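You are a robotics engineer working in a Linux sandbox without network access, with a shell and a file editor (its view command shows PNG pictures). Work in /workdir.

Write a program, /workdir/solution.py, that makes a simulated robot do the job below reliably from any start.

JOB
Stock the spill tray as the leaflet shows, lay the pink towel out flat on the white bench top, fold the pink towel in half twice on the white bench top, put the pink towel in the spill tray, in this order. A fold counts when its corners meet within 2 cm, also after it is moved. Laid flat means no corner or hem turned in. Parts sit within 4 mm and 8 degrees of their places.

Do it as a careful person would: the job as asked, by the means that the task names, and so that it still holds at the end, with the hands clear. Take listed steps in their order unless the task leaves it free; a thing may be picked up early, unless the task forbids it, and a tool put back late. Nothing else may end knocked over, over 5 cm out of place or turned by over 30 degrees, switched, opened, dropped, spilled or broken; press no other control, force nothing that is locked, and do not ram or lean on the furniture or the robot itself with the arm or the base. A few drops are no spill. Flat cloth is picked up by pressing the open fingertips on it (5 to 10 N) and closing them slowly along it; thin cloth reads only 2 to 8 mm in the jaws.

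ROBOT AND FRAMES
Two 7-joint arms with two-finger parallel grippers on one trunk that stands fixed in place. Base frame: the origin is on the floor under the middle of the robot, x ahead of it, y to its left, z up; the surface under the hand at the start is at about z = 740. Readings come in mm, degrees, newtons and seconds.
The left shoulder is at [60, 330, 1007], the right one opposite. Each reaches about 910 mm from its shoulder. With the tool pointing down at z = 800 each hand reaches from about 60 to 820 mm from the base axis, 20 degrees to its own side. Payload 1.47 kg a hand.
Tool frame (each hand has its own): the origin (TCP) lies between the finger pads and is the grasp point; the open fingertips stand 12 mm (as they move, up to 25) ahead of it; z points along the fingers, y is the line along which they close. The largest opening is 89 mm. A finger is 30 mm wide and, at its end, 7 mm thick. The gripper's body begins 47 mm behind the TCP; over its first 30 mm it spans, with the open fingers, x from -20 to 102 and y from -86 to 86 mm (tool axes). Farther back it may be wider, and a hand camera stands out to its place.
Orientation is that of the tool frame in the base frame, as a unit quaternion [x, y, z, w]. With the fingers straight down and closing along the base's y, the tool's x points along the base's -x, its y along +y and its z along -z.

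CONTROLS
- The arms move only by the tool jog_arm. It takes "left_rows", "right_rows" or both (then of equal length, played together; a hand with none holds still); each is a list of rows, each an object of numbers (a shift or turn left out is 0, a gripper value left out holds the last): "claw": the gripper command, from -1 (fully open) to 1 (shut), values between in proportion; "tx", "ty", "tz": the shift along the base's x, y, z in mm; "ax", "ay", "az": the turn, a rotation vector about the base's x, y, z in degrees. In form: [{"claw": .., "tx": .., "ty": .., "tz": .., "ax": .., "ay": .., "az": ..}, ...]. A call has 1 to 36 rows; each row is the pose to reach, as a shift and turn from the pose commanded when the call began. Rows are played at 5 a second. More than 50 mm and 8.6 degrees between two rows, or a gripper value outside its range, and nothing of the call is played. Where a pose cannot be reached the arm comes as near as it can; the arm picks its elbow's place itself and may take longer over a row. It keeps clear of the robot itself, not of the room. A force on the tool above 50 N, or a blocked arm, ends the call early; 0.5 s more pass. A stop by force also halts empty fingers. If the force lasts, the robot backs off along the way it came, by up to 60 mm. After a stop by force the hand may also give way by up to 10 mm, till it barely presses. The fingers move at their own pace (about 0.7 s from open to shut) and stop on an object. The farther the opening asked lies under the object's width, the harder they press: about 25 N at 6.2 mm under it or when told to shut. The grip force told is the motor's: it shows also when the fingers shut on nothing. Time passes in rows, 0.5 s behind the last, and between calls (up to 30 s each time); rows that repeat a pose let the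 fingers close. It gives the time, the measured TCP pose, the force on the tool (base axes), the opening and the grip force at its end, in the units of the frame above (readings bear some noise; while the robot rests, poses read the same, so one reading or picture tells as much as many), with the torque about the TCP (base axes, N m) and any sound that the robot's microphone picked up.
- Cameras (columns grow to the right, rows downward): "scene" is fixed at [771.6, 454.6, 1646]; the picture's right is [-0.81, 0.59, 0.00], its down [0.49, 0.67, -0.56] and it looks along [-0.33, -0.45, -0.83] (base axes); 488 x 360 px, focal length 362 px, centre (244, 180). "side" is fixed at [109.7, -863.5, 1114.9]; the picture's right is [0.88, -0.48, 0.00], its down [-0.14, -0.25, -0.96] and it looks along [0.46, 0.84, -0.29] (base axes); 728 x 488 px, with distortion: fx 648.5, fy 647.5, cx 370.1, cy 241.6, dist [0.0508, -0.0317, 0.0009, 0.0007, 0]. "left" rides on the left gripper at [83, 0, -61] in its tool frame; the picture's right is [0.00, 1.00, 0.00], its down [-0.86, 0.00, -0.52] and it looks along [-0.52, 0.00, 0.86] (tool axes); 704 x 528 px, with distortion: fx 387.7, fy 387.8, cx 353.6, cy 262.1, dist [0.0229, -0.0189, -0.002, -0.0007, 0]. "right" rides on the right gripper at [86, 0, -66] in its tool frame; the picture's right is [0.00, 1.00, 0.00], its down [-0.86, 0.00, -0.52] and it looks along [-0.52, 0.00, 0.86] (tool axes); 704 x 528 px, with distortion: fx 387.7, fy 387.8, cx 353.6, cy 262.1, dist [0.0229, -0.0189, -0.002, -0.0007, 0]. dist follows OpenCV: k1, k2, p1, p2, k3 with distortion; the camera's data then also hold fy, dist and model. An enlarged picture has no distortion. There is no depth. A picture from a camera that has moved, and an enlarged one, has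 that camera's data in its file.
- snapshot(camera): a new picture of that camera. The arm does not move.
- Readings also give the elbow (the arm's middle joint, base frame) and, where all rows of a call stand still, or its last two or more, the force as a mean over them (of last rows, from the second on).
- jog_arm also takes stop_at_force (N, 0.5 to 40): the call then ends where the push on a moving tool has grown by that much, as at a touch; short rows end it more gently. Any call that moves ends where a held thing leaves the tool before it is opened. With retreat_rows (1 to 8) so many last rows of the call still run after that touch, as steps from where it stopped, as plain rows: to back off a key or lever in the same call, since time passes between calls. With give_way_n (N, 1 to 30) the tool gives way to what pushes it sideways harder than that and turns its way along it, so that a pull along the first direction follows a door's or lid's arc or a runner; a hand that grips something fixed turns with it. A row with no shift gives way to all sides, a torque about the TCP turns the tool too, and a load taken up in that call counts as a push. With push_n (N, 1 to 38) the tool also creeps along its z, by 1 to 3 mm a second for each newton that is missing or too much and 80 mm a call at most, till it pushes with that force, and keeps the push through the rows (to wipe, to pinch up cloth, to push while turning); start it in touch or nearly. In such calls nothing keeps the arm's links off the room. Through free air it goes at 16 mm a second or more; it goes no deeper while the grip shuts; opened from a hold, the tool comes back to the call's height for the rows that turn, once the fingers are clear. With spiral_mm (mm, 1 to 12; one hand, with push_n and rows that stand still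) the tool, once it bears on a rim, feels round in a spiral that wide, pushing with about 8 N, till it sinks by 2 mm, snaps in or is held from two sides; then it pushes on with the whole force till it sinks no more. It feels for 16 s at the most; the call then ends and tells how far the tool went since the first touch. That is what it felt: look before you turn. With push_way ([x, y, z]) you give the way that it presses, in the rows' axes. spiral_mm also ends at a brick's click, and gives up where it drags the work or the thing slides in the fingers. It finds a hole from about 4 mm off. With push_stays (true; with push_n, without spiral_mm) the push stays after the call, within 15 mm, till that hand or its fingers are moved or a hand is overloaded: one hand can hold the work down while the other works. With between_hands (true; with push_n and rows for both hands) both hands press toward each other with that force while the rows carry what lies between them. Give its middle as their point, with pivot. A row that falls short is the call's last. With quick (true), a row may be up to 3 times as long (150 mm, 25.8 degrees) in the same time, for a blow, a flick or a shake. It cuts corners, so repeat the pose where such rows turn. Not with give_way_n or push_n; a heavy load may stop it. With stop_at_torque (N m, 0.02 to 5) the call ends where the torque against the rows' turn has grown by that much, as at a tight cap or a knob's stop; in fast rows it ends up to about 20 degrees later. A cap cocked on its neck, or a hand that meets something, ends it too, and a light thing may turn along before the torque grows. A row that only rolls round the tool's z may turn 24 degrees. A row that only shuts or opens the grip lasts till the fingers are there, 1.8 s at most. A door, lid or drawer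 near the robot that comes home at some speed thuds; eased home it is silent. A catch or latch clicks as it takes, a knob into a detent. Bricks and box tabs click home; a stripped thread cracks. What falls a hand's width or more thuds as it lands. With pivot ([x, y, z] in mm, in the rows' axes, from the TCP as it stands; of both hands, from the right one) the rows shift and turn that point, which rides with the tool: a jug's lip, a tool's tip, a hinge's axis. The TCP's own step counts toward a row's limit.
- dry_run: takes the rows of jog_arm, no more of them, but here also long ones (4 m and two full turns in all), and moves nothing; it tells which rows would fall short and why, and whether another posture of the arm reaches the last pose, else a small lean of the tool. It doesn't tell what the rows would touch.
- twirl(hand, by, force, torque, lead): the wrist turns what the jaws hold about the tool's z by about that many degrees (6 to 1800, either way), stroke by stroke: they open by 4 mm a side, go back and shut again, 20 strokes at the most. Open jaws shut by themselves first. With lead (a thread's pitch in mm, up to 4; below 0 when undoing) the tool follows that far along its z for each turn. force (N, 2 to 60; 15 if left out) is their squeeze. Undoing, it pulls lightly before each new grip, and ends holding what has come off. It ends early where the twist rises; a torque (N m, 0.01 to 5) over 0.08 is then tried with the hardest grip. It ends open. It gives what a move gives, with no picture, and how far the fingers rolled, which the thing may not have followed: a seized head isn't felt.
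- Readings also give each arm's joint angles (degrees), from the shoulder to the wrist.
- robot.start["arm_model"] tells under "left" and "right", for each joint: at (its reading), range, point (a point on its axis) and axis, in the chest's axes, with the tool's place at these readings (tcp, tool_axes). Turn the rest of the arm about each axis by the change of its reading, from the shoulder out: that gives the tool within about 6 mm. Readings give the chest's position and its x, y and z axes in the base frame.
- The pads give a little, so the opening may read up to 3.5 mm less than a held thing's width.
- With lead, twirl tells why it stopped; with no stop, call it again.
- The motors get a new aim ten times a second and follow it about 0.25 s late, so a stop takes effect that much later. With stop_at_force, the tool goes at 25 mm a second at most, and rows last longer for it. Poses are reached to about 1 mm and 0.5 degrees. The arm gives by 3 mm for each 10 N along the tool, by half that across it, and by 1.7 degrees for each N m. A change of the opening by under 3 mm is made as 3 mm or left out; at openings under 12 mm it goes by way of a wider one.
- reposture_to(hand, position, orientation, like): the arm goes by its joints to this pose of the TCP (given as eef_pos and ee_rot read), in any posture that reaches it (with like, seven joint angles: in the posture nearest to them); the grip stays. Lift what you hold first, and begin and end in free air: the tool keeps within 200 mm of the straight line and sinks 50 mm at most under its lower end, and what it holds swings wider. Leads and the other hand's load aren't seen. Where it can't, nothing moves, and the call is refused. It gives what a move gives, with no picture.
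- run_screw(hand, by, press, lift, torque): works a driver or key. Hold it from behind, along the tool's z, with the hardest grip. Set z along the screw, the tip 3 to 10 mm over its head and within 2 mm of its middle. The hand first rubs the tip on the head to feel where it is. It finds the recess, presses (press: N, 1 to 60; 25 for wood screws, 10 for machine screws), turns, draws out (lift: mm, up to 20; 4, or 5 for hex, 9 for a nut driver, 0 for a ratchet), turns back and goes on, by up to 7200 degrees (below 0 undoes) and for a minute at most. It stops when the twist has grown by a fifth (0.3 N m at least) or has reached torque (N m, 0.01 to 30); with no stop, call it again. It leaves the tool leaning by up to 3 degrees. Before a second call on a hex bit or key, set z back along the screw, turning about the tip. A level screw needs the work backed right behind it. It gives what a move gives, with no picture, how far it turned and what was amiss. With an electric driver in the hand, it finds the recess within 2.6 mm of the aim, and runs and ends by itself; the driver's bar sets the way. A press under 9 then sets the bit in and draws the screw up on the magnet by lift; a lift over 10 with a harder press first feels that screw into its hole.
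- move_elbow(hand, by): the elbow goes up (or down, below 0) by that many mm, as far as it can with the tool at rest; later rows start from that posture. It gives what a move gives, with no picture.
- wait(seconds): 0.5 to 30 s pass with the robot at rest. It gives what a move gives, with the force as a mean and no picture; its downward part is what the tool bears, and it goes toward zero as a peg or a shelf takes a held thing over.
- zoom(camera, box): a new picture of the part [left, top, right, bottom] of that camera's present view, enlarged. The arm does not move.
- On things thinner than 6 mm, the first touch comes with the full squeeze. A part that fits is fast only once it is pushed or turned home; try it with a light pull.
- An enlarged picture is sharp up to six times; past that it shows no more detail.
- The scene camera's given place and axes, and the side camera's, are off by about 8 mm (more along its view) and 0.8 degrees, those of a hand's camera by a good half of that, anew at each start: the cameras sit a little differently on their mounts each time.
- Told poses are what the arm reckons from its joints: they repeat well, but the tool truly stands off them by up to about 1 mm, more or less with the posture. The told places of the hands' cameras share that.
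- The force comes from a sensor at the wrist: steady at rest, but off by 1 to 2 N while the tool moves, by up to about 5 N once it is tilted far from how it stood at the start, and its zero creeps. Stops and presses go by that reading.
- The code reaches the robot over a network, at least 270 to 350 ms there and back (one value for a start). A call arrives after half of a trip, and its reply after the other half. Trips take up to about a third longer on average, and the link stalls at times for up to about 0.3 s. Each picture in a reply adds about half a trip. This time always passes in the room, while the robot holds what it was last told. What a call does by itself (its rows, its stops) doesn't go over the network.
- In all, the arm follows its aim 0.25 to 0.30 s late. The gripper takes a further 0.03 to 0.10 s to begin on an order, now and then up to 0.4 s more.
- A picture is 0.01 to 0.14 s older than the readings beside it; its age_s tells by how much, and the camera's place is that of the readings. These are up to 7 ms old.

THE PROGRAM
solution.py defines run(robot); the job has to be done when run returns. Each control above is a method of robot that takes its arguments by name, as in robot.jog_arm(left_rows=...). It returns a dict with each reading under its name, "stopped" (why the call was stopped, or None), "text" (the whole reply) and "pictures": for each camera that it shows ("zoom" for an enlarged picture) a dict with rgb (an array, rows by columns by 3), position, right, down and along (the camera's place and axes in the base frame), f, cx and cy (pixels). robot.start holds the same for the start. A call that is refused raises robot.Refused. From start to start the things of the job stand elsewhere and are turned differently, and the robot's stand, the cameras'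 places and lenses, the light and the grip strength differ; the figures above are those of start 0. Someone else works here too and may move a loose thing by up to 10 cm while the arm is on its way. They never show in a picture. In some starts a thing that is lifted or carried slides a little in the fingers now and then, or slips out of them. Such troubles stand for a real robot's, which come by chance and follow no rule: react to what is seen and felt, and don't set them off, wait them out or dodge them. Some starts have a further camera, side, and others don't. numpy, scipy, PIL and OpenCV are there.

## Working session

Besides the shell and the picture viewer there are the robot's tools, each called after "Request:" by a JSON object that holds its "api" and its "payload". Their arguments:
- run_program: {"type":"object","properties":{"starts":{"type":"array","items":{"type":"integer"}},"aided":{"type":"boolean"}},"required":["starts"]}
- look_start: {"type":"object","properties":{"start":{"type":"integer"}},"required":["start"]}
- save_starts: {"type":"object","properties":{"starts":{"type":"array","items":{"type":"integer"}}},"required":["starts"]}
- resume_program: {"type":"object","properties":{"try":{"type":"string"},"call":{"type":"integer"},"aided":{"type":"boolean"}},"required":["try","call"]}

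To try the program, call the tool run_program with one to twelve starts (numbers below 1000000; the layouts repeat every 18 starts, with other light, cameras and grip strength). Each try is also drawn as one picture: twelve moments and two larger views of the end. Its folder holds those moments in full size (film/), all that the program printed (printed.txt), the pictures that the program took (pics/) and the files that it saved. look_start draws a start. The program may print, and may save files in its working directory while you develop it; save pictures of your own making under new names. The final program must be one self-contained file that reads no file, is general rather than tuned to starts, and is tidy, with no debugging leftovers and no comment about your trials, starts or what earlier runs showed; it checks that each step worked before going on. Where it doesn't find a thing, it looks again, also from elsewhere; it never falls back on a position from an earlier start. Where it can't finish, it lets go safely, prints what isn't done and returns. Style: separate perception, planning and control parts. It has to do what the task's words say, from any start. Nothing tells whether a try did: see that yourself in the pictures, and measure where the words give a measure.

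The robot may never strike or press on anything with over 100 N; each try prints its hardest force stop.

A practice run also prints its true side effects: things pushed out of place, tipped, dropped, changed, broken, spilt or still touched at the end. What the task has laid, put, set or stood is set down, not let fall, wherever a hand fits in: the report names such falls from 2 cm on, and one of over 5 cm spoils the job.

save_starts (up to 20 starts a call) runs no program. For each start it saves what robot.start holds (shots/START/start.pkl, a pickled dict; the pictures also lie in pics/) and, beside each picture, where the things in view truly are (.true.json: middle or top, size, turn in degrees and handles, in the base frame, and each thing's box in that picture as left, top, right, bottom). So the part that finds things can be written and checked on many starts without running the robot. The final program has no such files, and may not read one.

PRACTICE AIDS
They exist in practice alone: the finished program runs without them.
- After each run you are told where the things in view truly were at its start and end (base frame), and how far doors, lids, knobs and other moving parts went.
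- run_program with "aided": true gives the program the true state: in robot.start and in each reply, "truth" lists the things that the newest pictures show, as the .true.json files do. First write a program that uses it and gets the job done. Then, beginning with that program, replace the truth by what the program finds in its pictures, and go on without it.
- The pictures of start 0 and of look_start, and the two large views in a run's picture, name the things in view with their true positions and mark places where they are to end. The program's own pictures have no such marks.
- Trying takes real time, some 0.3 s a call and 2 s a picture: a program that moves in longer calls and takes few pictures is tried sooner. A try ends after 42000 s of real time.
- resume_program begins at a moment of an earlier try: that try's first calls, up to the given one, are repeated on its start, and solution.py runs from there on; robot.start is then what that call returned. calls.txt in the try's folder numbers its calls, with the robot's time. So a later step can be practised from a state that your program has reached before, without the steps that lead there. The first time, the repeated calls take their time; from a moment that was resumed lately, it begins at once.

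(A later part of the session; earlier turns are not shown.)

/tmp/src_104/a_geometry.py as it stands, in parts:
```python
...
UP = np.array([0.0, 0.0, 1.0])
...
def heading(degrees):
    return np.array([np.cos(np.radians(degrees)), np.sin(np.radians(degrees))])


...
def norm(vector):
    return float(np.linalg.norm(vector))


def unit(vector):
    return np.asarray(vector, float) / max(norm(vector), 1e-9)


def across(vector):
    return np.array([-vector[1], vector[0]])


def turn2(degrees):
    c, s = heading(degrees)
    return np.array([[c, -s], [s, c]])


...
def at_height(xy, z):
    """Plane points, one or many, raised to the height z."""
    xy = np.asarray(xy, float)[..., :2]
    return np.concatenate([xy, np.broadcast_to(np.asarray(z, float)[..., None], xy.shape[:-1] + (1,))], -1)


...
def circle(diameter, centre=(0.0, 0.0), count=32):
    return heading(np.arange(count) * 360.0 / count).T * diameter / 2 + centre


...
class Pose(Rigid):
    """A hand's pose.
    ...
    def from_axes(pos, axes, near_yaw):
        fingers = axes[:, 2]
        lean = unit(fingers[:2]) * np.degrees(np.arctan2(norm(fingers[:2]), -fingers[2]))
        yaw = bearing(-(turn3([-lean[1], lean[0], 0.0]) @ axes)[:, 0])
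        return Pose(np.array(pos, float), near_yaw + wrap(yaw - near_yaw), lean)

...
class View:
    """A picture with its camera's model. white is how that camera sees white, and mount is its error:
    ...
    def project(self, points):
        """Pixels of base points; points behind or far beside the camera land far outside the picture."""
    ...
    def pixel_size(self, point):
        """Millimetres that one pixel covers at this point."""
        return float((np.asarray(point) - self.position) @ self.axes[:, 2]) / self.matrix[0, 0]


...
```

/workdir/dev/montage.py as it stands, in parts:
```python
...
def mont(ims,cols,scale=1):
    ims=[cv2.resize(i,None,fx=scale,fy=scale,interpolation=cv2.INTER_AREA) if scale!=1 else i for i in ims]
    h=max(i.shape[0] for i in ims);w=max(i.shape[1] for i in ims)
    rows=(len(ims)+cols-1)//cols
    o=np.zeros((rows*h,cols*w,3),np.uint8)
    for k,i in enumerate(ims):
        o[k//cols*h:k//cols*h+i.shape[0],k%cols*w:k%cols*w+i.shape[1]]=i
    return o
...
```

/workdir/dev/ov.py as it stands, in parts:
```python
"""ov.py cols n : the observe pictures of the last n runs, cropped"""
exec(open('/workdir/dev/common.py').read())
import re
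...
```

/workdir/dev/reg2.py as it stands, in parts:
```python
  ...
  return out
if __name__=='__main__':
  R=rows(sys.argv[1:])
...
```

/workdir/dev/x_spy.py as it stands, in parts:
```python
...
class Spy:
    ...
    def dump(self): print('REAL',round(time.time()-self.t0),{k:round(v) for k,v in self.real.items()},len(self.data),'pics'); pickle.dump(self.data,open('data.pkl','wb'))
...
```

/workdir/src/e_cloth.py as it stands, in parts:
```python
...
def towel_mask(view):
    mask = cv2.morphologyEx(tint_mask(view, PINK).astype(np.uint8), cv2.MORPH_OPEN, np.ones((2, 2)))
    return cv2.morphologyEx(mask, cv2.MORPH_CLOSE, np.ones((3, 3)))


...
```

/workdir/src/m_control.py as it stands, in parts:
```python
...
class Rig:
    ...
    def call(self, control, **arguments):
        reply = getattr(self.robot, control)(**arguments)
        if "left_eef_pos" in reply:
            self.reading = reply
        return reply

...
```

View /workdir/view/a.png

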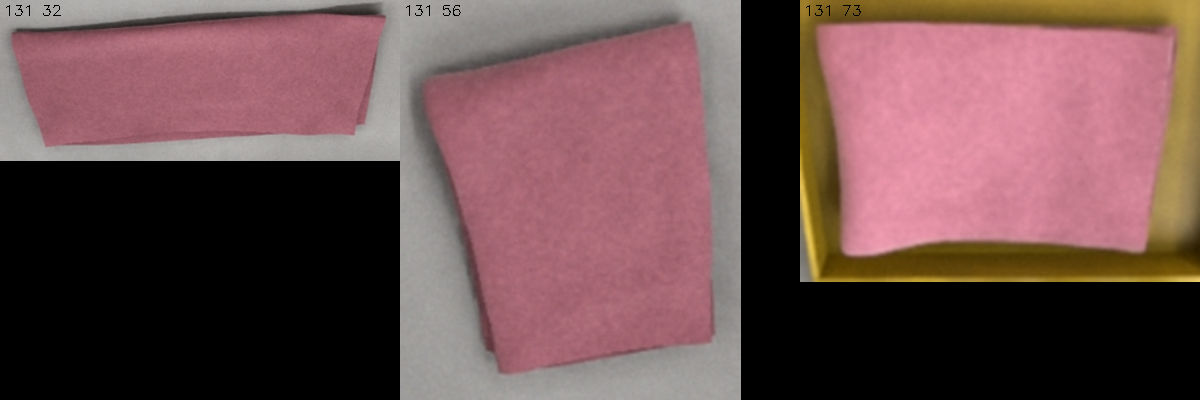

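```bash
cd /workdir; cat > dev/mkstacks.py <<'E'
"""mkstacks.py runs: collect the close views into stacks/<run>_<id>.pkl"""
exec(open('/workdir/dev/common.py').read())
import os; os.makedirs('/workdir/stacks',exist_ok=True)
for run in sorted(r for p in sys.argv[1:] for r in glob.glob('/workdir/runs/'+p)):
    if not os.path.exists(run+'/data.pkl'): continue
    S={}
    for e in pickle.load(open(run+'/data.pkl','rb')):
        if 'kind' in e: S.setdefault(e['stack'],[]).append(e)
    for k,es in S.items():
        t=[t for e in es for t in e['truth'] if t['name']=='pink towel']
        if not t or not es[0]['order']: continue
        d={a:es[0][a] for a in('kind','xy','out','way','outline','cycle','hand')}; d['true']=np.array(t[-1]['own_corners'])[es[0]['order']]
        d['views']=[(e['pic'],e['white'],e['mount'],e['reading']) for e in es]
        pickle.dump(d,open('/workdir/stacks/%s_%s_%02d_%s.pkl'%(run.split('/')[-1][:3],run.split('start')[1],k,d['kind']),'wb'))
E
python3 dev/mkstacks.py '129_*'; ls stacks | sed 's/.*_//' | sort | uniq -c
cat > dev/st.py <<'E'
exec(open('/workdir/dev/common.py').read())
np.set_printoptions(precision=1,suppress=True,linewidth=170)
def stacks(*pats): return sorted(f for p in pats for f in glob.glob('/workdir/stacks/'+p+'.pkl'))
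def load(f):
    d=pickle.load(open(f,'rb')); d['name']=f.split('/')[-1][:-4]; h=d['hand']
    d['views']=[View(p,w,m,Pose.from_axes(np.array(r[h+'_eef_pos']),Rotation.from_quat(r[h+'_ee_rot']).as_matrix(),0),89.) for p,w,m,r in d['views']]; return d
def marked(v,pts,size=330,more=(),crop=0.7,centre=None):
    im=v.rgb[...,::-1].copy(); h,w=im.shape[:2]; c=v.project(np.mean(pts,0) if centre is None else centre); r=50*crop/v.pixel_size(pts[0]); k=size/(2*r)
    M=np.array([[-k,0,size/2+k*c[0]],[0,-k,size/2+k*c[1]]]); im=cv2.warpAffine(im,M,(size,size),flags=cv2.INTER_AREA)
    for j,p in enumerate(v.project(pts)@M[:,:2].T+M[:,2]):
        p=tuple(int(x) for x in p); cv2.circle(im,p,2,(255,0,0),-1); cv2.putText(im,str(j+1),(p[0]+5,p[1]),0,0.45,(255,0,0),1)
    for p in more: cv2.circle(im,tuple(int(x) for x in v.project(p)@M[:,:2].T+M[:,2]),6,(0,255,0),1)
    return im
if __name__=='__main__' and len(sys.argv)>1 and sys.argv[0].endswith('st.py'):
    ims=[]
    for f in stacks(*sys.argv[1:]):
        d=load(f); print(d['name'],d['views'][0].rgb.shape,(d['true']-d['true'][0]).tolist()); ims+=[marked(v,d['true'],400) for v in d['views']]
    cv2.imwrite('/workdir/view/a.png',mont(ims,5))
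E
ls stacks | grep -E '_(73|80)_' | tr '\n' ' '; python3 dev/st.py '129_73_03*' '129_73_04*'; sed -n '/^class View/,/^def /p' src/a_geometry.py
```

```text
     28 bench.pkl
     58 strip.pkl
     22 tray.pkl
     22 tray2.pkl
129_73_01_strip.pkl 129_73_02_strip.pkl 129_73_03_bench.pkl 129_73_04_tray.pkl 129_73_05_tray2.pkl 129_73_06_strip.pkl 129_73_07_strip.pkl 129_73_08_bench.pkl 129_73_09_tray.pkl 129_73_10_tray2.pkl 129_73_11_strip.pkl 129_73_12_strip.pkl 129_73_13_bench.pkl 129_73_14_tray.pkl 129_73_15_tray2.pkl 129_73_16_strip.pkl 129_73_17_strip.pkl 129_73_18_bench.pkl 129_73_19_tray.pkl 129_73_20_tray2.pkl 129_80_01_strip.pkl 129_80_02_strip.pkl 129_80_03_bench.pkl 129_80_04_strip.pkl 129_80_05_strip.pkl 129_80_06_bench.pkl 129_80_07_tray.pkl 129_80_08_tray2.pkl 129_80_09_strip.pkl 129_80_10_strip.pkl 129_80_11_bench.pkl 129_80_12_tray.pkl 129_80_13_tray2.pkl 129_80_14_strip.pkl 129_80_15_strip.pkl 129_80_16_bench.pkl 129_80_17_tray.pkl 129_80_18_tray2.pkl 129_73_03_bench (525, 704, 3) [[0.0, 0.0, 0.0], [-1.0, 4.0, 6.0], [2.0, 2.0, 16.0], [11.0, -4.0, 22.0]]
129_73_04_tray (525, 704, 3) [[0.0, 0.0, 0.0], [-14.0, 5.0, 4.0], [-7.0, 8.0, 14.0], [-5.0, 17.0, 19.0]]
class View:
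    """A picture with its camera's model. white is how that camera sees white, and mount is its error:
    a turn and a shift in its own axes."""

    def __init__(self, picture, white, mount=None, hand_pose=None, opening=None):
        self.rgb = np.ascontiguousarray(picture["rgb"], np.uint8)
        self.white, self.hand_pose, self.opening = white, hand_pose, opening
        self.told_axes = Rotation.from_matrix(
            np.array([picture["right"], picture["down"], picture["along"]], float).T).as_matrix()
        self.told_position = np.array(picture["position"], float)
        self.matrix = np.array([[picture["f"], 0, picture["cx"] - 0.5],
                                [0, picture.get("fy", picture["f"]), picture["cy"] - 0.5], [0, 0, 1.0]])
        self.distortion = np.array(picture.get("dist", np.zeros(5)), float)
        self.set_mount(np.zeros(6) if mount is None else mount)

    def set_mount(self, mount):
        self.mount = np.array(mount, float)
        self.axes = self.told_axes @ turn3(mount[:3])
        self.position = self.told_position + self.told_axes @ mount[3:]

    def project(self, points):
        """Pixels of base points; points behind or far beside the camera land far outside the picture."""
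        local = (np.asarray(points, float) - self.position) @ self.axes
        depth = np.maximum(local[..., 2], 1e-3)
        x, y = np.clip(local[..., 0] / depth, -20, 20), np.clip(local[..., 1] / depth, -20, 20)
        k1, k2, p1, p2, k3 = self.distortion
        r2 = np.minimum(x * x + y * y, 2.0)
        radial = 1 + r2 * (k1 + r2 * (k2 + r2 * k3))
        u = x * radial + 2 * p1 * x * y + p2 * (r2 + 2 * x * x)
        v = y * radial + 2 * p2 * x * y + p1 * (r2 + 2 * y * y)
        return np.stack([u, v], -1) * np.diag(self.matrix)[:2] + self.matrix[:2, 2]

    def rays(self, pixels):
        pixels = np.asarray(pixels, float)
        flat = cv2.undistortPoints(pixels.reshape(-1, 1, 2), self.matrix, self.distortion).reshape(pixels.shape)
        return at_height(flat, 1.0) @ self.axes.T

    def on_level(self, pixels, z):
        """Where the rays through these pixels meet the height z."""
        rays = self.rays(pixels)
        return self.position + rays * ((z - self.position[2]) / np.minimum(rays[..., 2:], -1e-6))

    def shows(self, pixels, margin=2.0):
        rows, columns = self.rgb.shape[:2]
        return ((pixels[..., 0] >= margin) & (pixels[..., 0] <= columns - 1 - margin)
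                & (pixels[..., 1] >= margin) & (pixels[..., 1] <= rows - 1 - margin))

    def pixel_size(self, point):
        """Millimetres that one pixel covers at this point."""
        return float((np.asarray(point) - self.position) @ self.axes[:, 2]) / self.matrix[0, 0]


def sample(image, pixels):
```

View /workdir/view/a.png

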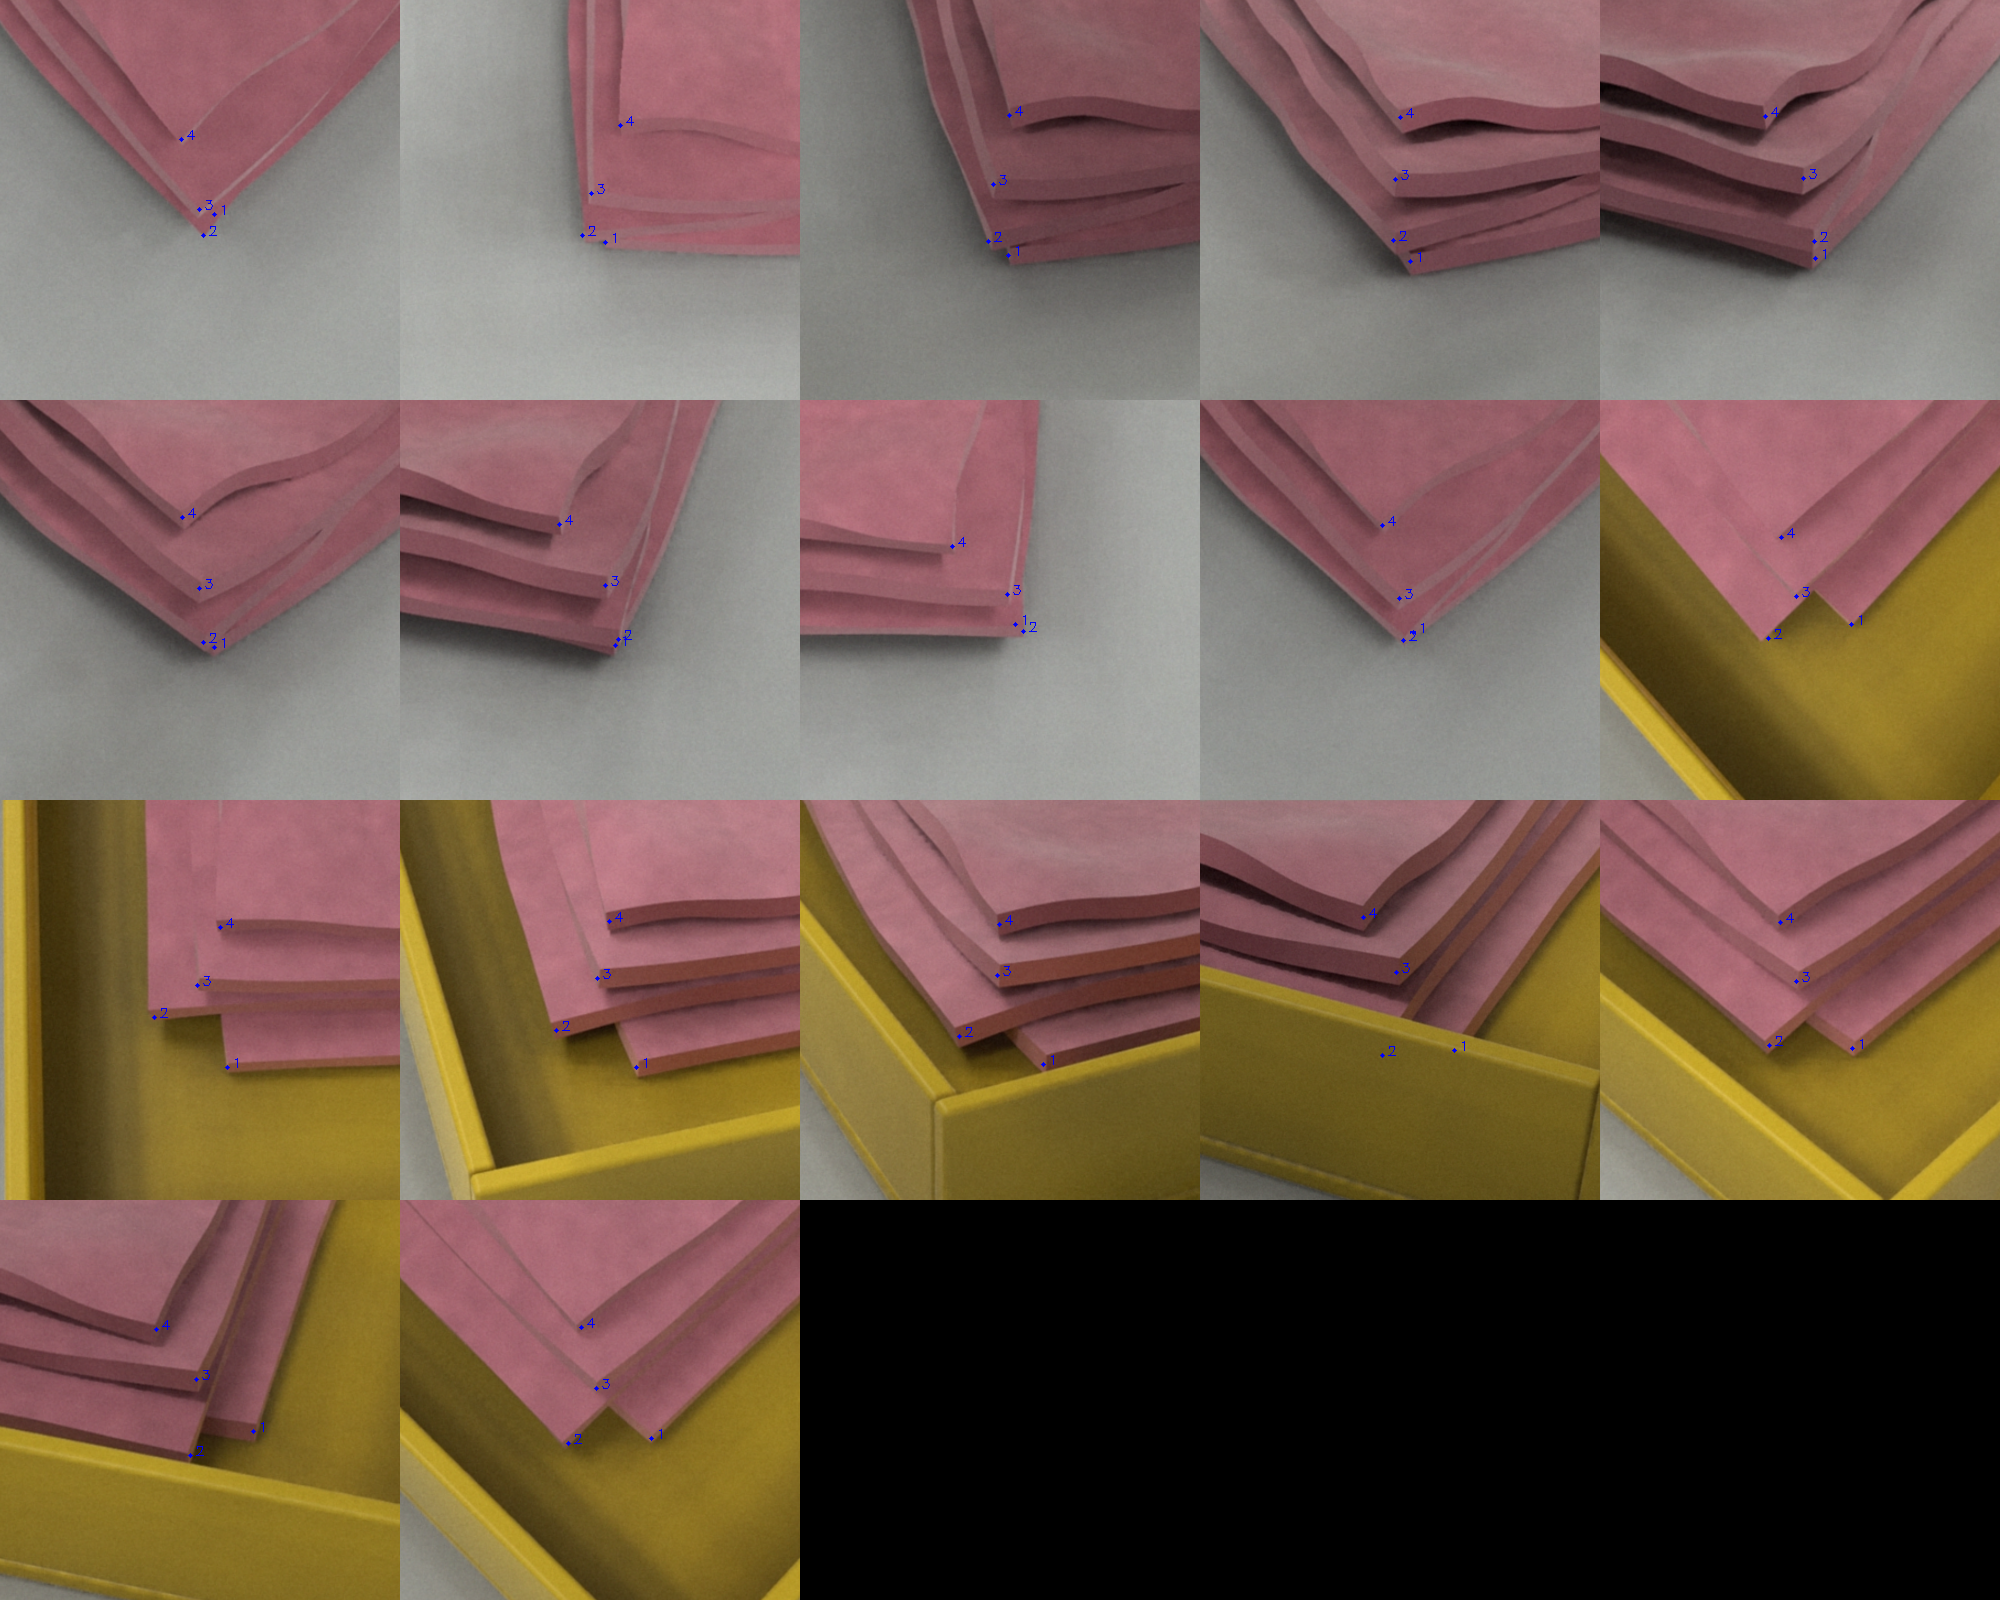

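```bash
cd /workdir; sed -n '/^def sample/,/^def /p' src/a_geometry.py | head -12; grep -n -A12 "^def tint_mask" src/*.py | cut -d- -f3- | head -30
cat > dev/cv.py <<'E'
exec(open('/workdir/dev/st.py').read())
import time
P=dict(px=0.4,m0=0.012,leg=11.,past=6.,lam=0.6,tol=1,kap=14.,half=2.4,sig=1.0,ts=1.0,thin=2,chroma=1.5,blur=0.8)
NW=36
def leg_maps(view,point):
    k=view.pixel_size(point)/P['px']
    im=np.log(cv2.resize(view.rgb,None,fx=k,fy=k,interpolation=cv2.INTER_AREA).astype(np.float32)+12)
    grey=im.mean(2,keepdims=True); im=grey+P['chroma']*(im-grey)
    im=cv2.GaussianBlur(im,(0,0),P['sig']); gy,gx=np.gradient(im,axis=(0,1))
    T=cv2.GaussianBlur(np.dstack([(gx*gx-gy*gy).mean(2),(2*gx*gy).mean(2)]),(0,0),P['ts'])
    m=np.hypot(T[...,0],T[...,1]); th=np.arctan2(T[...,1],T[...,0])
    e=m/(m+P['m0']**2)*(m/(cv2.dilate(m,np.ones((5,5)))+1e-12))**(P['thin']/4)
    R=np.zeros(e.shape+(NW,),np.float32)
    n=int(P['leg']/P['px']); Y,X=np.mgrid[-n-1:n+2,-n-1:n+2]*P['px']
    for j in range(NW):
        a=2*np.pi*j/NW
        E=e*np.exp(-P['kap']*(1+np.cos(th-2*a))/2).astype(np.float32)
        E=cv2.dilate(E,np.ones((2*P['tol']+1,)*2))
        u,v=X*np.cos(a)+Y*np.sin(a),Y*np.cos(a)-X*np.sin(a); w=np.exp(-.5*(v/(P['blur']*P['px']))**2)
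        A,B=w*((u>0.5)&(u<P['leg'])),w*((u<-1.5)&(u>-P['past']))
        R[...,j]=cv2.filter2D(E,-1,(A/A.sum()-P['lam']*B/B.sum()).astype(np.float32))
    return R,k,e
def volume(d):
    way=d['way']; side=across(way)*np.sign(d['out']@across(way)); z0=740+4*d['kind'].startswith('tray')
    g=np.stack(np.meshgrid(np.arange(-46,20.),np.arange(-46,20.),np.arange(1,38.),indexing='ij'),-1)
    pts=(g@np.array([[*way,0],[*side,0],[0,0,1]])+[*d['xy'],z0]).astype(np.float32); mid=pts[36,36,10].astype(float)
    dirs=[[(yaw,p) for yaw in(-20,-10,0,10,20)] for p in range(-24,60,12)]
    S=0
    D=np.array([[[at_height(heading(p)[0]*(turn2(yaw)@-w),heading(p)[1]) for yaw,p in row] for row in dirs] for w in(way,side)])
    for v in d['views']:
        R,k,e=leg_maps(v,mid); h,w=R.shape[:2]
        dp=v.project(mid+D)-v.project(mid); J=np.round(np.arctan2(dp[...,1],dp[...,0])/(2*np.pi)*NW).astype(int)%NW
        s=0
        for dz in(-P['half'],P['half']):
            q=np.round((v.project(pts+dz*UP)+.5)*k-.5).astype(int); s=s+R[np.clip(q[...,1],0,h-1),np.clip(q[...,0],0,w-1)]
        S=S+s[...,J.reshape(2,-1)]
    S=S.max(-1)/len(d['views'])/2
    return pts,S
def peaks(pts,S,n=10):
    V=S.min(-1)*0.6+0.2*S.sum(-1); V=ndimage.gaussian_filter(V,0.6)
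    idx=np.flatnonzero(V==ndimage.maximum_filter(V,3)); idx=idx[np.argsort(-V.flat[idx])]; out=[]
    for i in idx:
        p=pts.reshape(-1,3)[i]
        if all(norm(p-q)>3.8 for q,_ in out): out.append((p,V.flat[i]))
        if len(out)==n: break
    return out
def one(f):
    d=load(f); t=time.time(); pk=peaks(*volume(d)); s=''
    for p,v in pk:
        e=np.linalg.norm(d['true']-p,axis=1); s+=' %s%d'%('ABCD'[e.argmin()] if e.min()<3.5 else 'abcd'[np.linalg.norm((d['true']-p)[:,:2],axis=1).argmin()] if np.linalg.norm((d['true']-p)[:,:2],axis=1).min()<3.5 else '-',100*v)
    return d['name']+' v%d'%len(d['views'])+s+' %.0fs'%(time.time()-t)
if __name__=='__main__' and sys.argv[0].endswith('cv.py'):
    from multiprocessing import Pool; cv2.setNumThreads(1)
    for r in Pool(2).map(one,stacks(*sys.argv[1:])): print(r)
E
python3 dev/cv.py '129*_tray' '129_7[23]*bench'
```

```text
def sample(image, pixels):
    """Image values between pixels, for an array of pixel places of shape (a, b, 2)."""
    return cv2.remap(image, pixels.astype(np.float32), None, cv2.INTER_LINEAR, borderMode=cv2.BORDER_CONSTANT)

src/c_percept.py:22:def tint_mask(view, tint):
    hue, saturation, value = cv2.split(colours(view)[1])
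    return (np.abs(wrap(hue - tint.hue)) < tint.spread) & (saturation > tint.least_saturation) & (value > 0.14)


def tint_strength(view, tint):
    """How much of this hue each pixel holds; 0 for all greys."""
    weights = np.cos(np.radians(tint.hue - np.array([0.0, 120.0, 240.0]))) * 2 / 3
    return colours(view)[0] @ weights.astype(np.float32)


def brightness(view):
    return colours(view)[0] @ np.array([0.45, 0.45, 0.1], np.float32)
129_72_03_bench v9 A63 D48 C48 d40 D36 -35 -34 B34 -33 -32 2s
129_72_04_tray v8 D57 C49 A45 b38 -35 -29 d29 -28 -28 -24 1s
129_72_08_bench v9 A67 B49 C47 D47 -22 -21 a21 -21 -20 -19 1s
129_72_09_tray v8 A52 B52 D49 C45 -28 -27 c26 -25 b25 -23 1s
129_72_13_bench v9 A65 C48 c42 d41 d38 B32 d30 b29 c28 d27 2s
129_72_14_tray v8 B60 C59 D58 d33 -30 -28 -25 -24 -23 -22 1s
129_73_03_bench v9 b61 B60 C59 D55 b54 d27 d26 c25 -24 -22 2s
129_73_04_tray v8 C55 B54 A53 D52 c46 b35 b32 -30 -29 -27 1s
129_73_08_bench v9 A64 b47 C47 B45 D39 d37 -36 -35 -31 -27 1s
129_73_09_tray v8 C57 D49 B42 c42 A41 a40 -37 a34 a33 -32 1s
129_73_13_bench v9 A60 C51 D49 B33 -27 -26 -22 d22 -21 -20 1s
129_73_14_tray v8 C51 D48 A44 d43 B36 b35 -31 -27 -27 -27 1s
129_73_18_bench v9 A62 d46 -34 c33 -29 -25 -25 -24 -23 -23 1s
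129_73_19_tray v8 D54 C48 B41 A33 -31 -31 -31 -31 -30 a30 1s
129_75_04_tray v8 B56 C51 D45 -45 -45 d39 c39 -38 -35 -34 1s
129_75_09_tray v8 C58 B56 D51 c50 -40 A37 b36 d36 -34 -32 1s
129_75_14_tray v7 A62 C58 B50 D42 -32 -31 -30 -30 -27 -25 1s
129_75_19_tray v8 A63 B58 C58 D54 b47 -41 -41 d39 -29 c28 1s
129_79_04_tray v7 B57 b47 d46 d44 -44 b42 -33 -31 -26 -25 1s
129_79_09_tray v7 D57 B50 -48 -39 -34 C32 -31 -30 -22 -21 1s
129_79_17_tray v7 A65 B60 C58 D51 c48 -47 d41 -31 -23 -23 1s
129_80_07_tray v6 A62 B59 b49 C45 -41 c39 b36 d36 b34 c33 1s
129_80_12_tray v6 B60 D51 d41 C41 A33 c31 d30 d29 -28 -26 1s
129_80_17_tray v6 B55 D48 C45 A40 -40 -21 -21 -20 -19 c18 1s
129_81_04_tray v7 C54 B48 D41 -27 -23 -22 -21 -19 -19 -18 1s
129_81_09_tray v6 A66 B60 D56 -37 -35 -32 -28 -28 -26 -24 1s
129_83_04_tray v8 C59 D54 A50 B48 -39 a38 d36 -31 -30 -28 1s
129_83_09_tray v8 C58 B58 -48 -42 -41 -36 -35 -33 -32 -32 1s
129_83_14_tray v9 B57 A56 D54 C52 -47 d37 -31 -25 -23 -22 2s
```

```bash
cd /workdir; cat > dev/cvv.py <<'E'
src=open('/workdir/dev/cv.py').read(); exec(src[:src.index("if __name__")])
ims=[]
for f in stacks(*sys.argv[1:]):
    d=load(f); pk=peaks(*volume(d),6); print(d['name'],(d['true']-d['true'][0]).tolist())
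    vs=[d['views'][i] for i in np.linspace(0,len(d['views'])-2,5).round().astype(int)]
    ims+=[marked(v,d['true'],330,[p for p,_ in pk]) for v in vs]
    v=vs[2]; e=leg_maps(v,d['true'][0])[2]; v.rgb=cv2.resize(np.dstack([e*255]*3).astype(np.uint8),v.rgb.shape[1::-1]); ims.append(marked(v,d['true'],330))
cv2.imwrite('/workdir/view/a.png',mont(ims,6))
E
python3 dev/cvv.py '129_72_04*' '129_72_14*' '129_75_04*' '129_83_09*' '129_81_04*' '129_73_18*'
```

```text
129_72_04_tray [[0.0, 0.0, 0.0], [7.0, 8.0, 5.0], [-4.0, -6.0, 5.0], [-9.0, -12.0, 18.0]]
129_72_14_tray [[0.0, 0.0, 0.0], [13.0, 21.0, 2.0], [-5.0, 5.0, 9.0], [-4.0, -5.0, 15.0]]
129_73_18_bench [[0.0, 0.0, 0.0], [4.0, 1.0, 14.0], [-4.0, -9.0, 22.0], [17.0, -16.0, 31.0]]
129_75_04_tray [[0.0, 0.0, 0.0], [2.0, 6.0, 5.0], [10.0, 1.0, 13.0], [11.0, -16.0, 25.0]]
129_81_04_tray [[0.0, 0.0, 0.0], [-4.0, -1.0, 6.0], [4.0, -19.0, 5.0], [16.0, -24.0, 7.0]]
129_83_09_tray [[0.0, 0.0, 0.0], [1.0, 5.0, 11.0], [6.0, -13.0, 24.0], [-20.0, -9.0, 38.0]]
```

View /workdir/view/a.png

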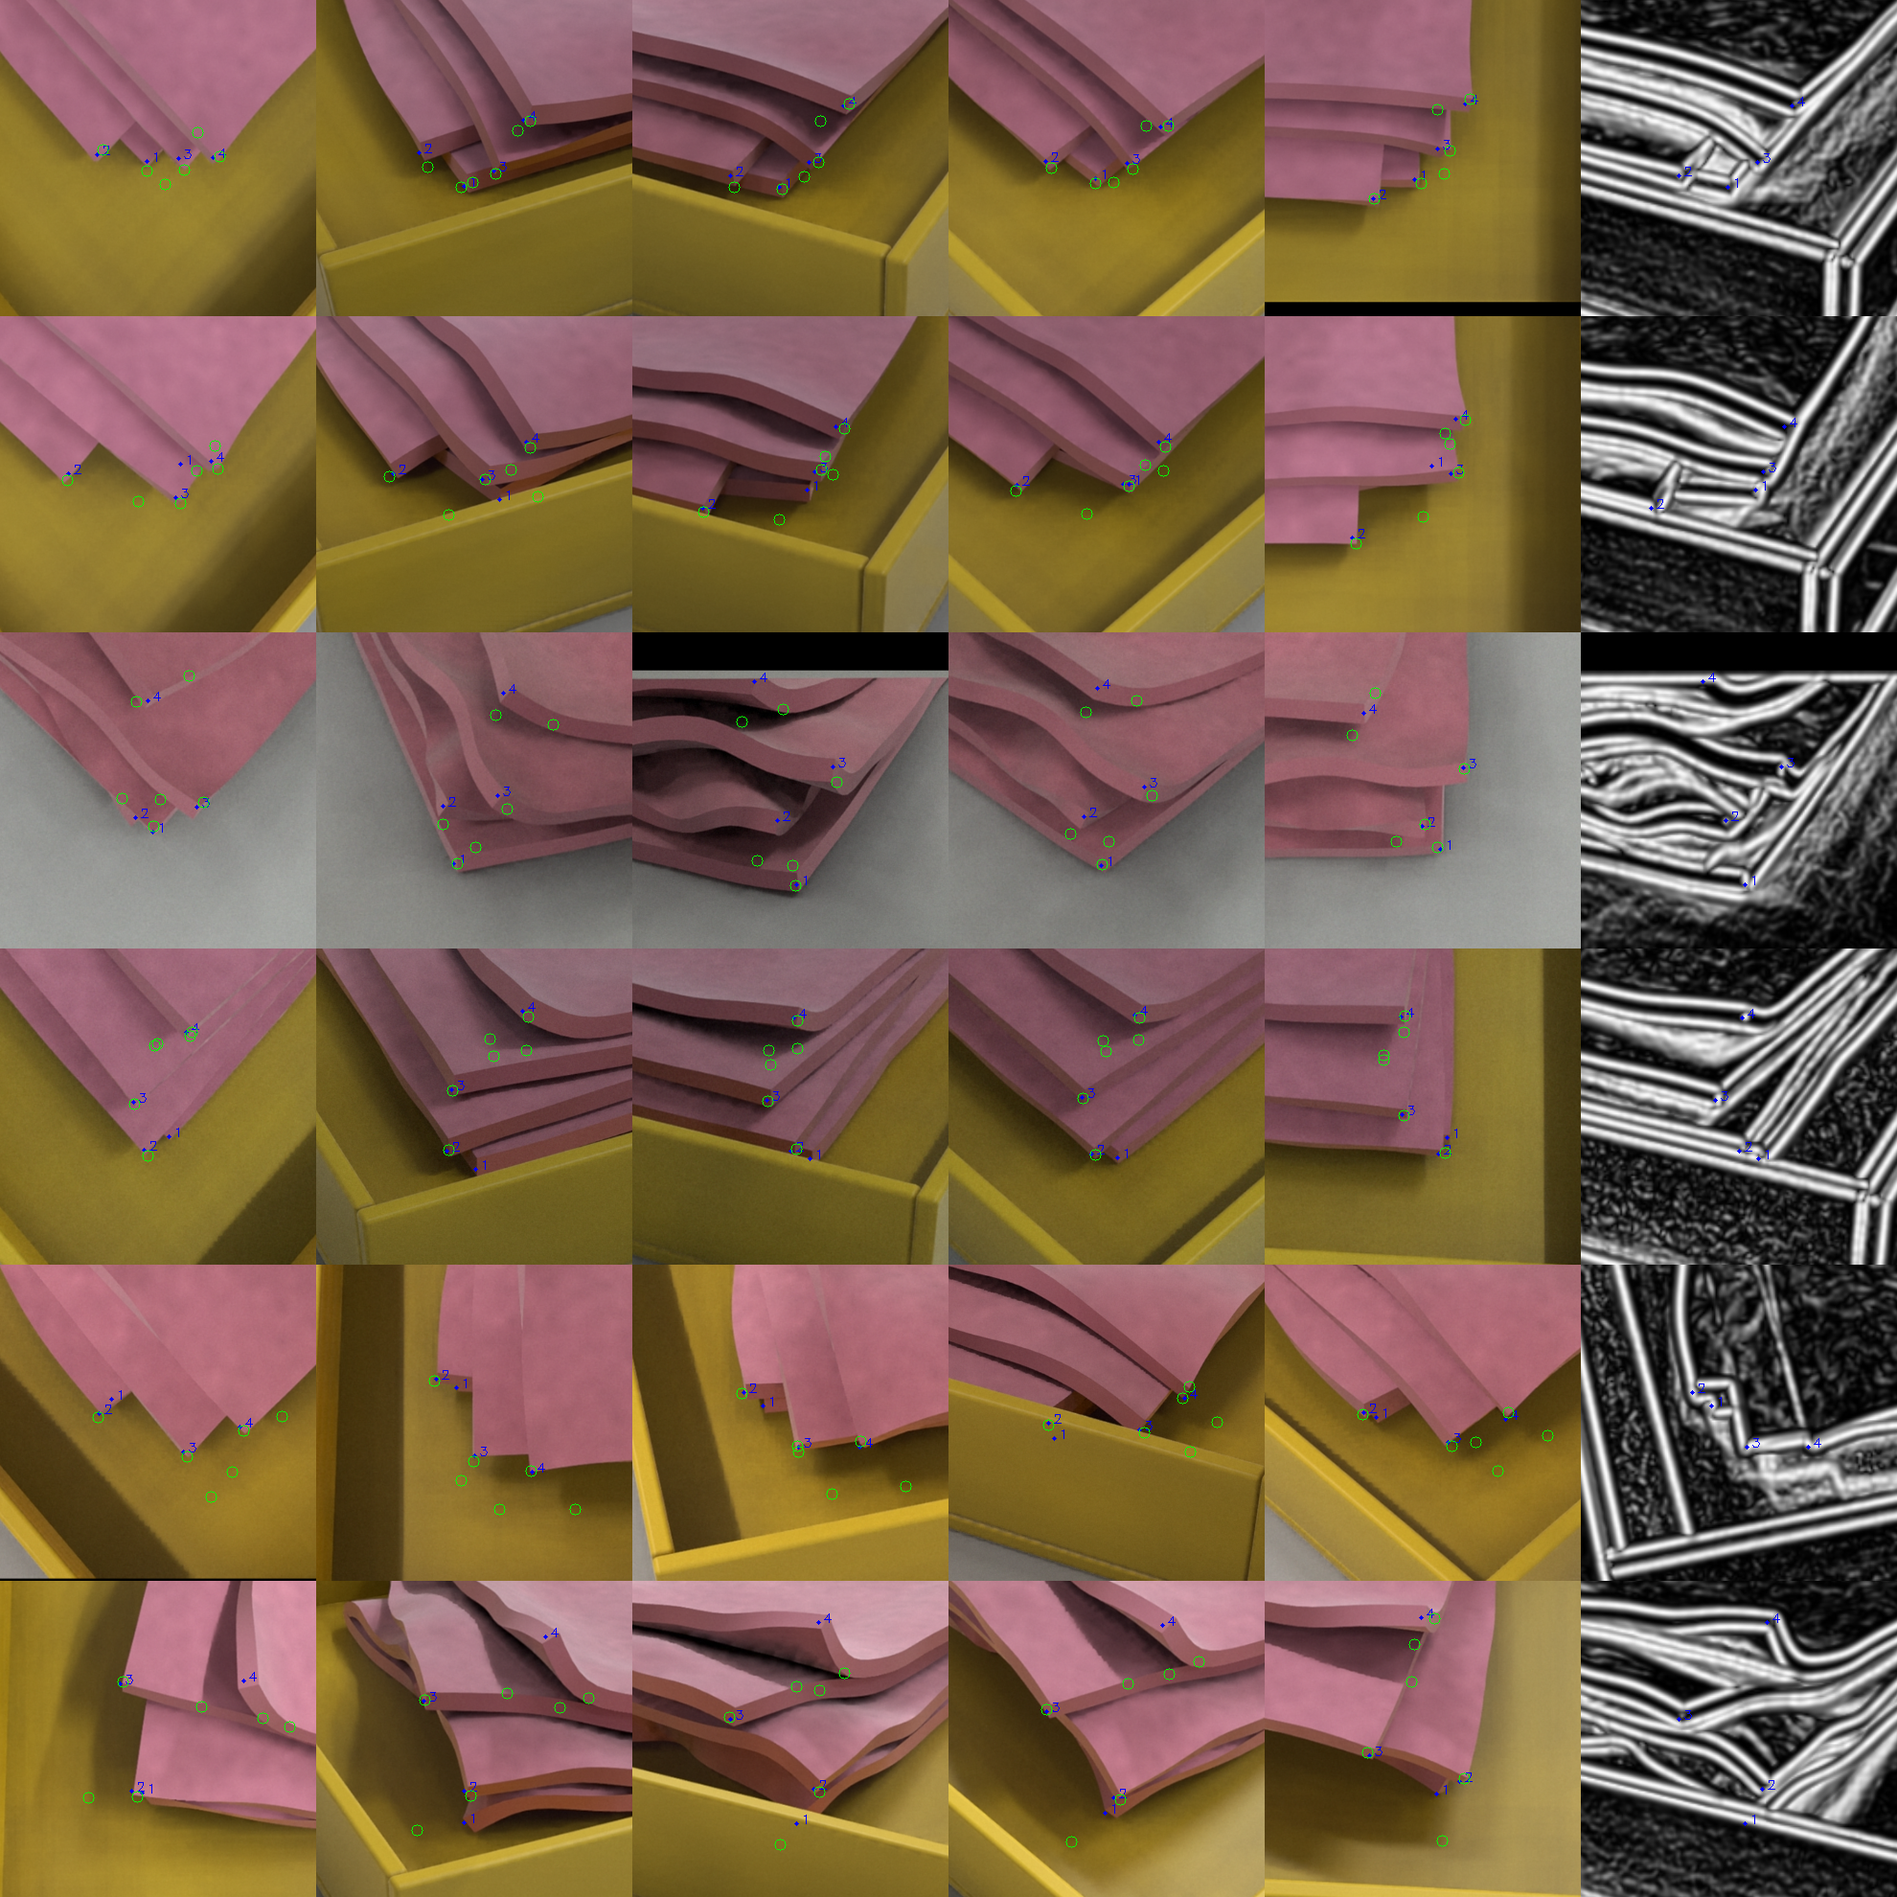

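```bash
cd /workdir; cat > dev/cv2_.py <<'E'
exec(open('/workdir/dev/st.py').read())
import time
P=dict(px=0.5,fine=0.25,coarse=0.8,m0=0.02,leg=10.,past=6.,lam=0.6,tol=1,kap=14.,half=2.4,ts=0.3,chroma=1.5,blur=0.45,base=0.3,rolls=(0,),strip=1.3,mix=0.3,sep=3.8,pmin=-45,pmax=60,open=2.5,tip=0.,low=0.)
NW=36
class EdgeMap:
    def __init__(self,view,point):
        self.view=view; mm=view.pixel_size(point); self.k=mm/P['px']
        im=np.log(view.rgb.astype(np.float32)+12); grey=im.mean(2,keepdims=True); im=grey+P['chroma']*(im-grey)
        gy,gx=np.gradient(cv2.GaussianBlur(im,(0,0),P['fine']/mm),mm,axis=(0,1))
        T=cv2.GaussianBlur(np.dstack([(gx*gx-gy*gy).mean(2),(2*gx*gy).mean(2)]),(0,0),P['ts']/mm)
        m=np.hypot(T[...,0],T[...,1])**.5; n=int(P['open']/mm)|1
        m=cv2.morphologyEx(m,cv2.MORPH_TOPHAT,cv2.getStructuringElement(cv2.MORPH_ELLIPSE,(n,n)))
        small=lambda a:cv2.resize(a,None,fx=self.k,fy=self.k,interpolation=cv2.INTER_AREA)
        pink=small(towel_mask(view)); self.pink=cv2.dilate(pink,np.ones((9,9)))
        self.e=e=small(m*m/(m*m+P['m0']**2))*cv2.dilate(pink,np.ones((21,21))); T=small(T); th=np.arctan2(T[...,1],T[...,0])
        self.E=[cv2.dilate(e*np.exp(-P['kap']*(1+np.cos(th-np.float32(4*np.pi*j/NW)))/2),np.ones((2*P['tol']+1,)*2)) for j in range(NW//2)]
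    def cells(self,p): return np.round((self.view.project(p)+.5)*self.k-.5).astype(np.int32)
    def index(self,p):
        q=self.cells(p); return np.ravel_multi_index((q[...,1],q[...,0]),self.e.shape,mode='clip')
    def legs(self,polys,lines):
        free=np.ones(self.e.shape,np.float32)
        for p in polys: cv2.fillPoly(free,[self.cells(p)],0)
        cv2.polylines(free,[self.cells(p) for p in lines],False,0,int(round(2*P['strip']/P['px'])))
        return np.dstack([cv2.filter2D((self.E[j%18]-P['base'])*free,-1,KERN[j][0])-self.past(j) for j in range(NW)]).reshape(-1,NW)
    def past(self,j):
        if not hasattr(self,'_p'): self._p=[P['lam']*cv2.filter2D(self.E[j%18],-1,KERN[j][1]) for j in range(NW)]
        return self._p[j]*0
def kernels():
    n=int(P['leg']/P['px']); Y,X=np.mgrid[-n-1:n+2,-n-1:n+2]*P['px']; out=[]
    for a in np.arange(NW)*2*np.pi/NW:
        u,v=X*np.cos(a)+Y*np.sin(a),Y*np.cos(a)-X*np.sin(a); w=np.exp(-.5*(v/P['blur'])**2)
        A,B=w*((u>0.3)&(u<P['leg']))*(1+P['tip']*(u<4)),w*((u<-1.5)&(u>-P['past'])); out.append([(A/A.sum()-P['lam']*B/B.sum()).astype(np.float32),(A/A.sum()).astype(np.float32)])
    return out
def legs(self,polys,lines):
    free=np.ones(self.e.shape,np.float32)
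    for p in polys: cv2.fillPoly(free,[self.cells(p)],0)
    cv2.polylines(free,[self.cells(p) for p in lines],False,0,int(round(2*P['strip']/P['px'])))
    return np.dstack([cv2.filter2D(self.E[j%18]*free,-1,KERN[j][0])-P['base']*cv2.filter2D(free,-1,KERN[j][1]) for j in range(NW)]).reshape(-1,NW)
EdgeMap.legs=legs
def find(d,count=4):
    global KERN; KERN=kernels()
    way=d['way']; side=across(way)*np.sign(d['out']@across(way)); z0=740+4*d['kind'].startswith('tray')
    g=np.stack(np.meshgrid(np.arange(-42,22.),np.arange(-42,22.),np.arange(2,42.),indexing='ij'),-1).reshape(-1,3)
    pts=g@np.array([[*way,0],[*side,0],[0,0,1]])+[*d['xy'],z0]; mid=at_height(d['xy']-8*(way+side),z0+12)
    maps=[EdgeMap(v,mid) for v in d['views']]
    for m in maps:
        if unit(m.view.position-mid)[2]>0.85: pts=pts[m.pink.flat[m.index(pts)]>0]
    D=np.array([[at_height(heading(p)[0]*(turn2(yaw)@-w),heading(p)[1]) for yaw in(-20,-10,0,10,20) for p in range(P['pmin'],P['pmax'],15)] for w in(way,side)])
    prior=(P['low']*np.abs(D[...,2]-.1)).astype(np.float32)
    for m in maps:
        dp=m.view.project(mid+D)-m.view.project(mid); m.J=np.round(np.arctan2(dp[...,1],dp[...,0])/(2*np.pi)*NW).astype(int)%NW
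        m.I=[m.index(pts+dz*UP) for dz in(-P['half'],P['half'])]
    found=[]
    for _ in range(count):
        V=np.full(len(pts),-9.); B=np.zeros((len(pts),2),int); under=sum((pts[:,2]<f[0][2]).astype(int) for f in found)+np.zeros(len(pts),int)
        ok=np.all([np.linalg.norm(pts-f[0],axis=1)>P['sep'] for f in found],0); top=sorted(found,key=lambda f:-f[0][2])
        for n in range(len(found)+1):
            k=np.flatnonzero((under==n)&ok)
            if not len(k): continue
            lines=[f[2]+dz*UP for f in found for dz in(-P['half'],P['half'])]
            polys=[np.vstack([f[2],f[2][0]+f[2][-1]-f[0]])+dz*UP for f in top[:n] for dz in(-P['half'],P['half'])]
            S=0
            for m in maps: R=m.legs(polys,lines); S=S+(R[m.I[0][k]]+R[m.I[1][k]])[:,m.J]
            S=S/len(maps)/2-prior; B[k]=S.argmax(-1); S=S.max(-1); V[k]=(1-P['mix'])*S.min(1)+P['mix']*S.max(1)
        i=V.argmax(); c=pts[i]; a,b=D[0,B[i,0]],D[1,B[i,1]]; lv=lambda u:at_height(unit(u[:2]),0)
        found.append((c,V[i],np.array([c+14*a+40*lv(a),c+14*a,c,c+14*b,c+14*b+40*lv(b)])))
    return found,maps
def spread(c): c=np.array(c)[:,:2]; return np.linalg.norm(c[:,None]-c,axis=2).max()
def one(f):
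    d=load(f); t=time.time(); T=d['true'][np.linalg.norm(d['true'][:,:2]-d['xy'],axis=1)<(100 if d['kind']=='strip' else 999)]; pk,_=find(d,len(T)); s=''; good=set()
    for p,v,_ in pk:
        e=np.linalg.norm(d['true']-p,axis=1); h=np.linalg.norm((d['true']-p)[:,:2],axis=1)
        s+=' %s%d'%('ABCD'[e.argmin()] if e.min()<4 else 'abcd'[h.argmin()] if h.min()<4 else '_',100*v)
        if e.min()<4: good.add(e.argmin())
    return d['name'][4:]+' v%d'%len(d['views'])+s+' M %.0f/%.0f'%(spread([p[0] for p in pk]),spread(T)),len(good)/len(T),spread([p[0] for p in pk]),spread(T),time.time()-t
def run(fs):
    from multiprocessing import Pool; cv2.setNumThreads(1)
    with Pool(2) as p: return p.map(one,fs)
def summary(R):
    a=np.array([r[1:] for r in R]); e=np.minimum(a[:,1],30)-np.minimum(a[:,2],30); return 'recall %.3f |err| %.2f under>3 %d over>3 %d of %d, %.1fs'%(a[:,0].mean(),np.abs(e).mean(),(e<-3).sum(),(e>3).sum(),len(e),a[:,3].mean())
if __name__=='__main__' and sys.argv[0].endswith('cv2_.py'):
    R=run(stacks(*sys.argv[1:]))
    for r in R: print(r[0])
    print(summary(R))
E
export OMP_NUM_THREADS=1 OPENBLAS_NUM_THREADS=1; python3 dev/cv2_.py '129*_tray' '129_7[23]*bench'
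```

```text
72_03_bench v9 A48 D28 C22 B17 M 27/28
72_04_tray v8 D43 B38 A32 C20 M 27/26
72_08_bench v9 A47 B40 D28 C13 M 18/18
72_09_tray v8 A37 D33 C27 B20 M 17/16
72_13_bench v9 A50 C28 _13 B13 M 27/26
72_14_tray v8 C48 B44 D26 _7 M 63/31
73_03_bench v9 C45 B41 D40 _6 M 27/14
73_04_tray v8 C41 D41 A39 B33 M 19/18
73_08_bench v9 A47 C26 D19 B16 M 23/23
73_09_tray v8 C40 D38 A23 B20 M 24/24
73_13_bench v9 A44 D24 C22 B17 M 27/27
73_14_tray v8 C32 A24 B12 D7 M 43/43
73_18_bench v9 A43 d21 c15 B12 M 25/23
73_19_tray v8 C38 D36 A19 B15 M 29/29
75_04_tray v8 B41 C36 D29 _15 M 25/24
75_09_tray v8 B46 D40 C35 A15 M 11/10
75_14_tray v7 A47 B29 D19 C17 M 23/25
75_19_tray v8 A51 D40 B36 _13 M 21/17
79_04_tray v7 D50 B44 _13 _10 M 56/187
79_09_tray v7 D45 B41 c9 _5 M 34/33
79_17_tray v7 A54 B38 C37 _11 M 55/43
80_07_tray v6 A45 C29 B25 _11 M 30/24
80_12_tray v6 B51 D33 C18 A8 M 14/13
80_17_tray v6 B41 D33 C24 A15 M 28/27
81_04_tray v7 C38 B30 d10 _7 M 58/30
81_09_tray v6 A52 D47 B38 C16 M 37/38
83_04_tray v8 C43 A41 D35 B23 M 25/24
83_09_tray v8 B45 C23 _11 _8 M 29/26
83_14_tray v9 A58 D43 C40 B34 M 36/35
recall 0.853 |err| 1.40 under>3 0 over>3 4 of 29, 14.2s
```

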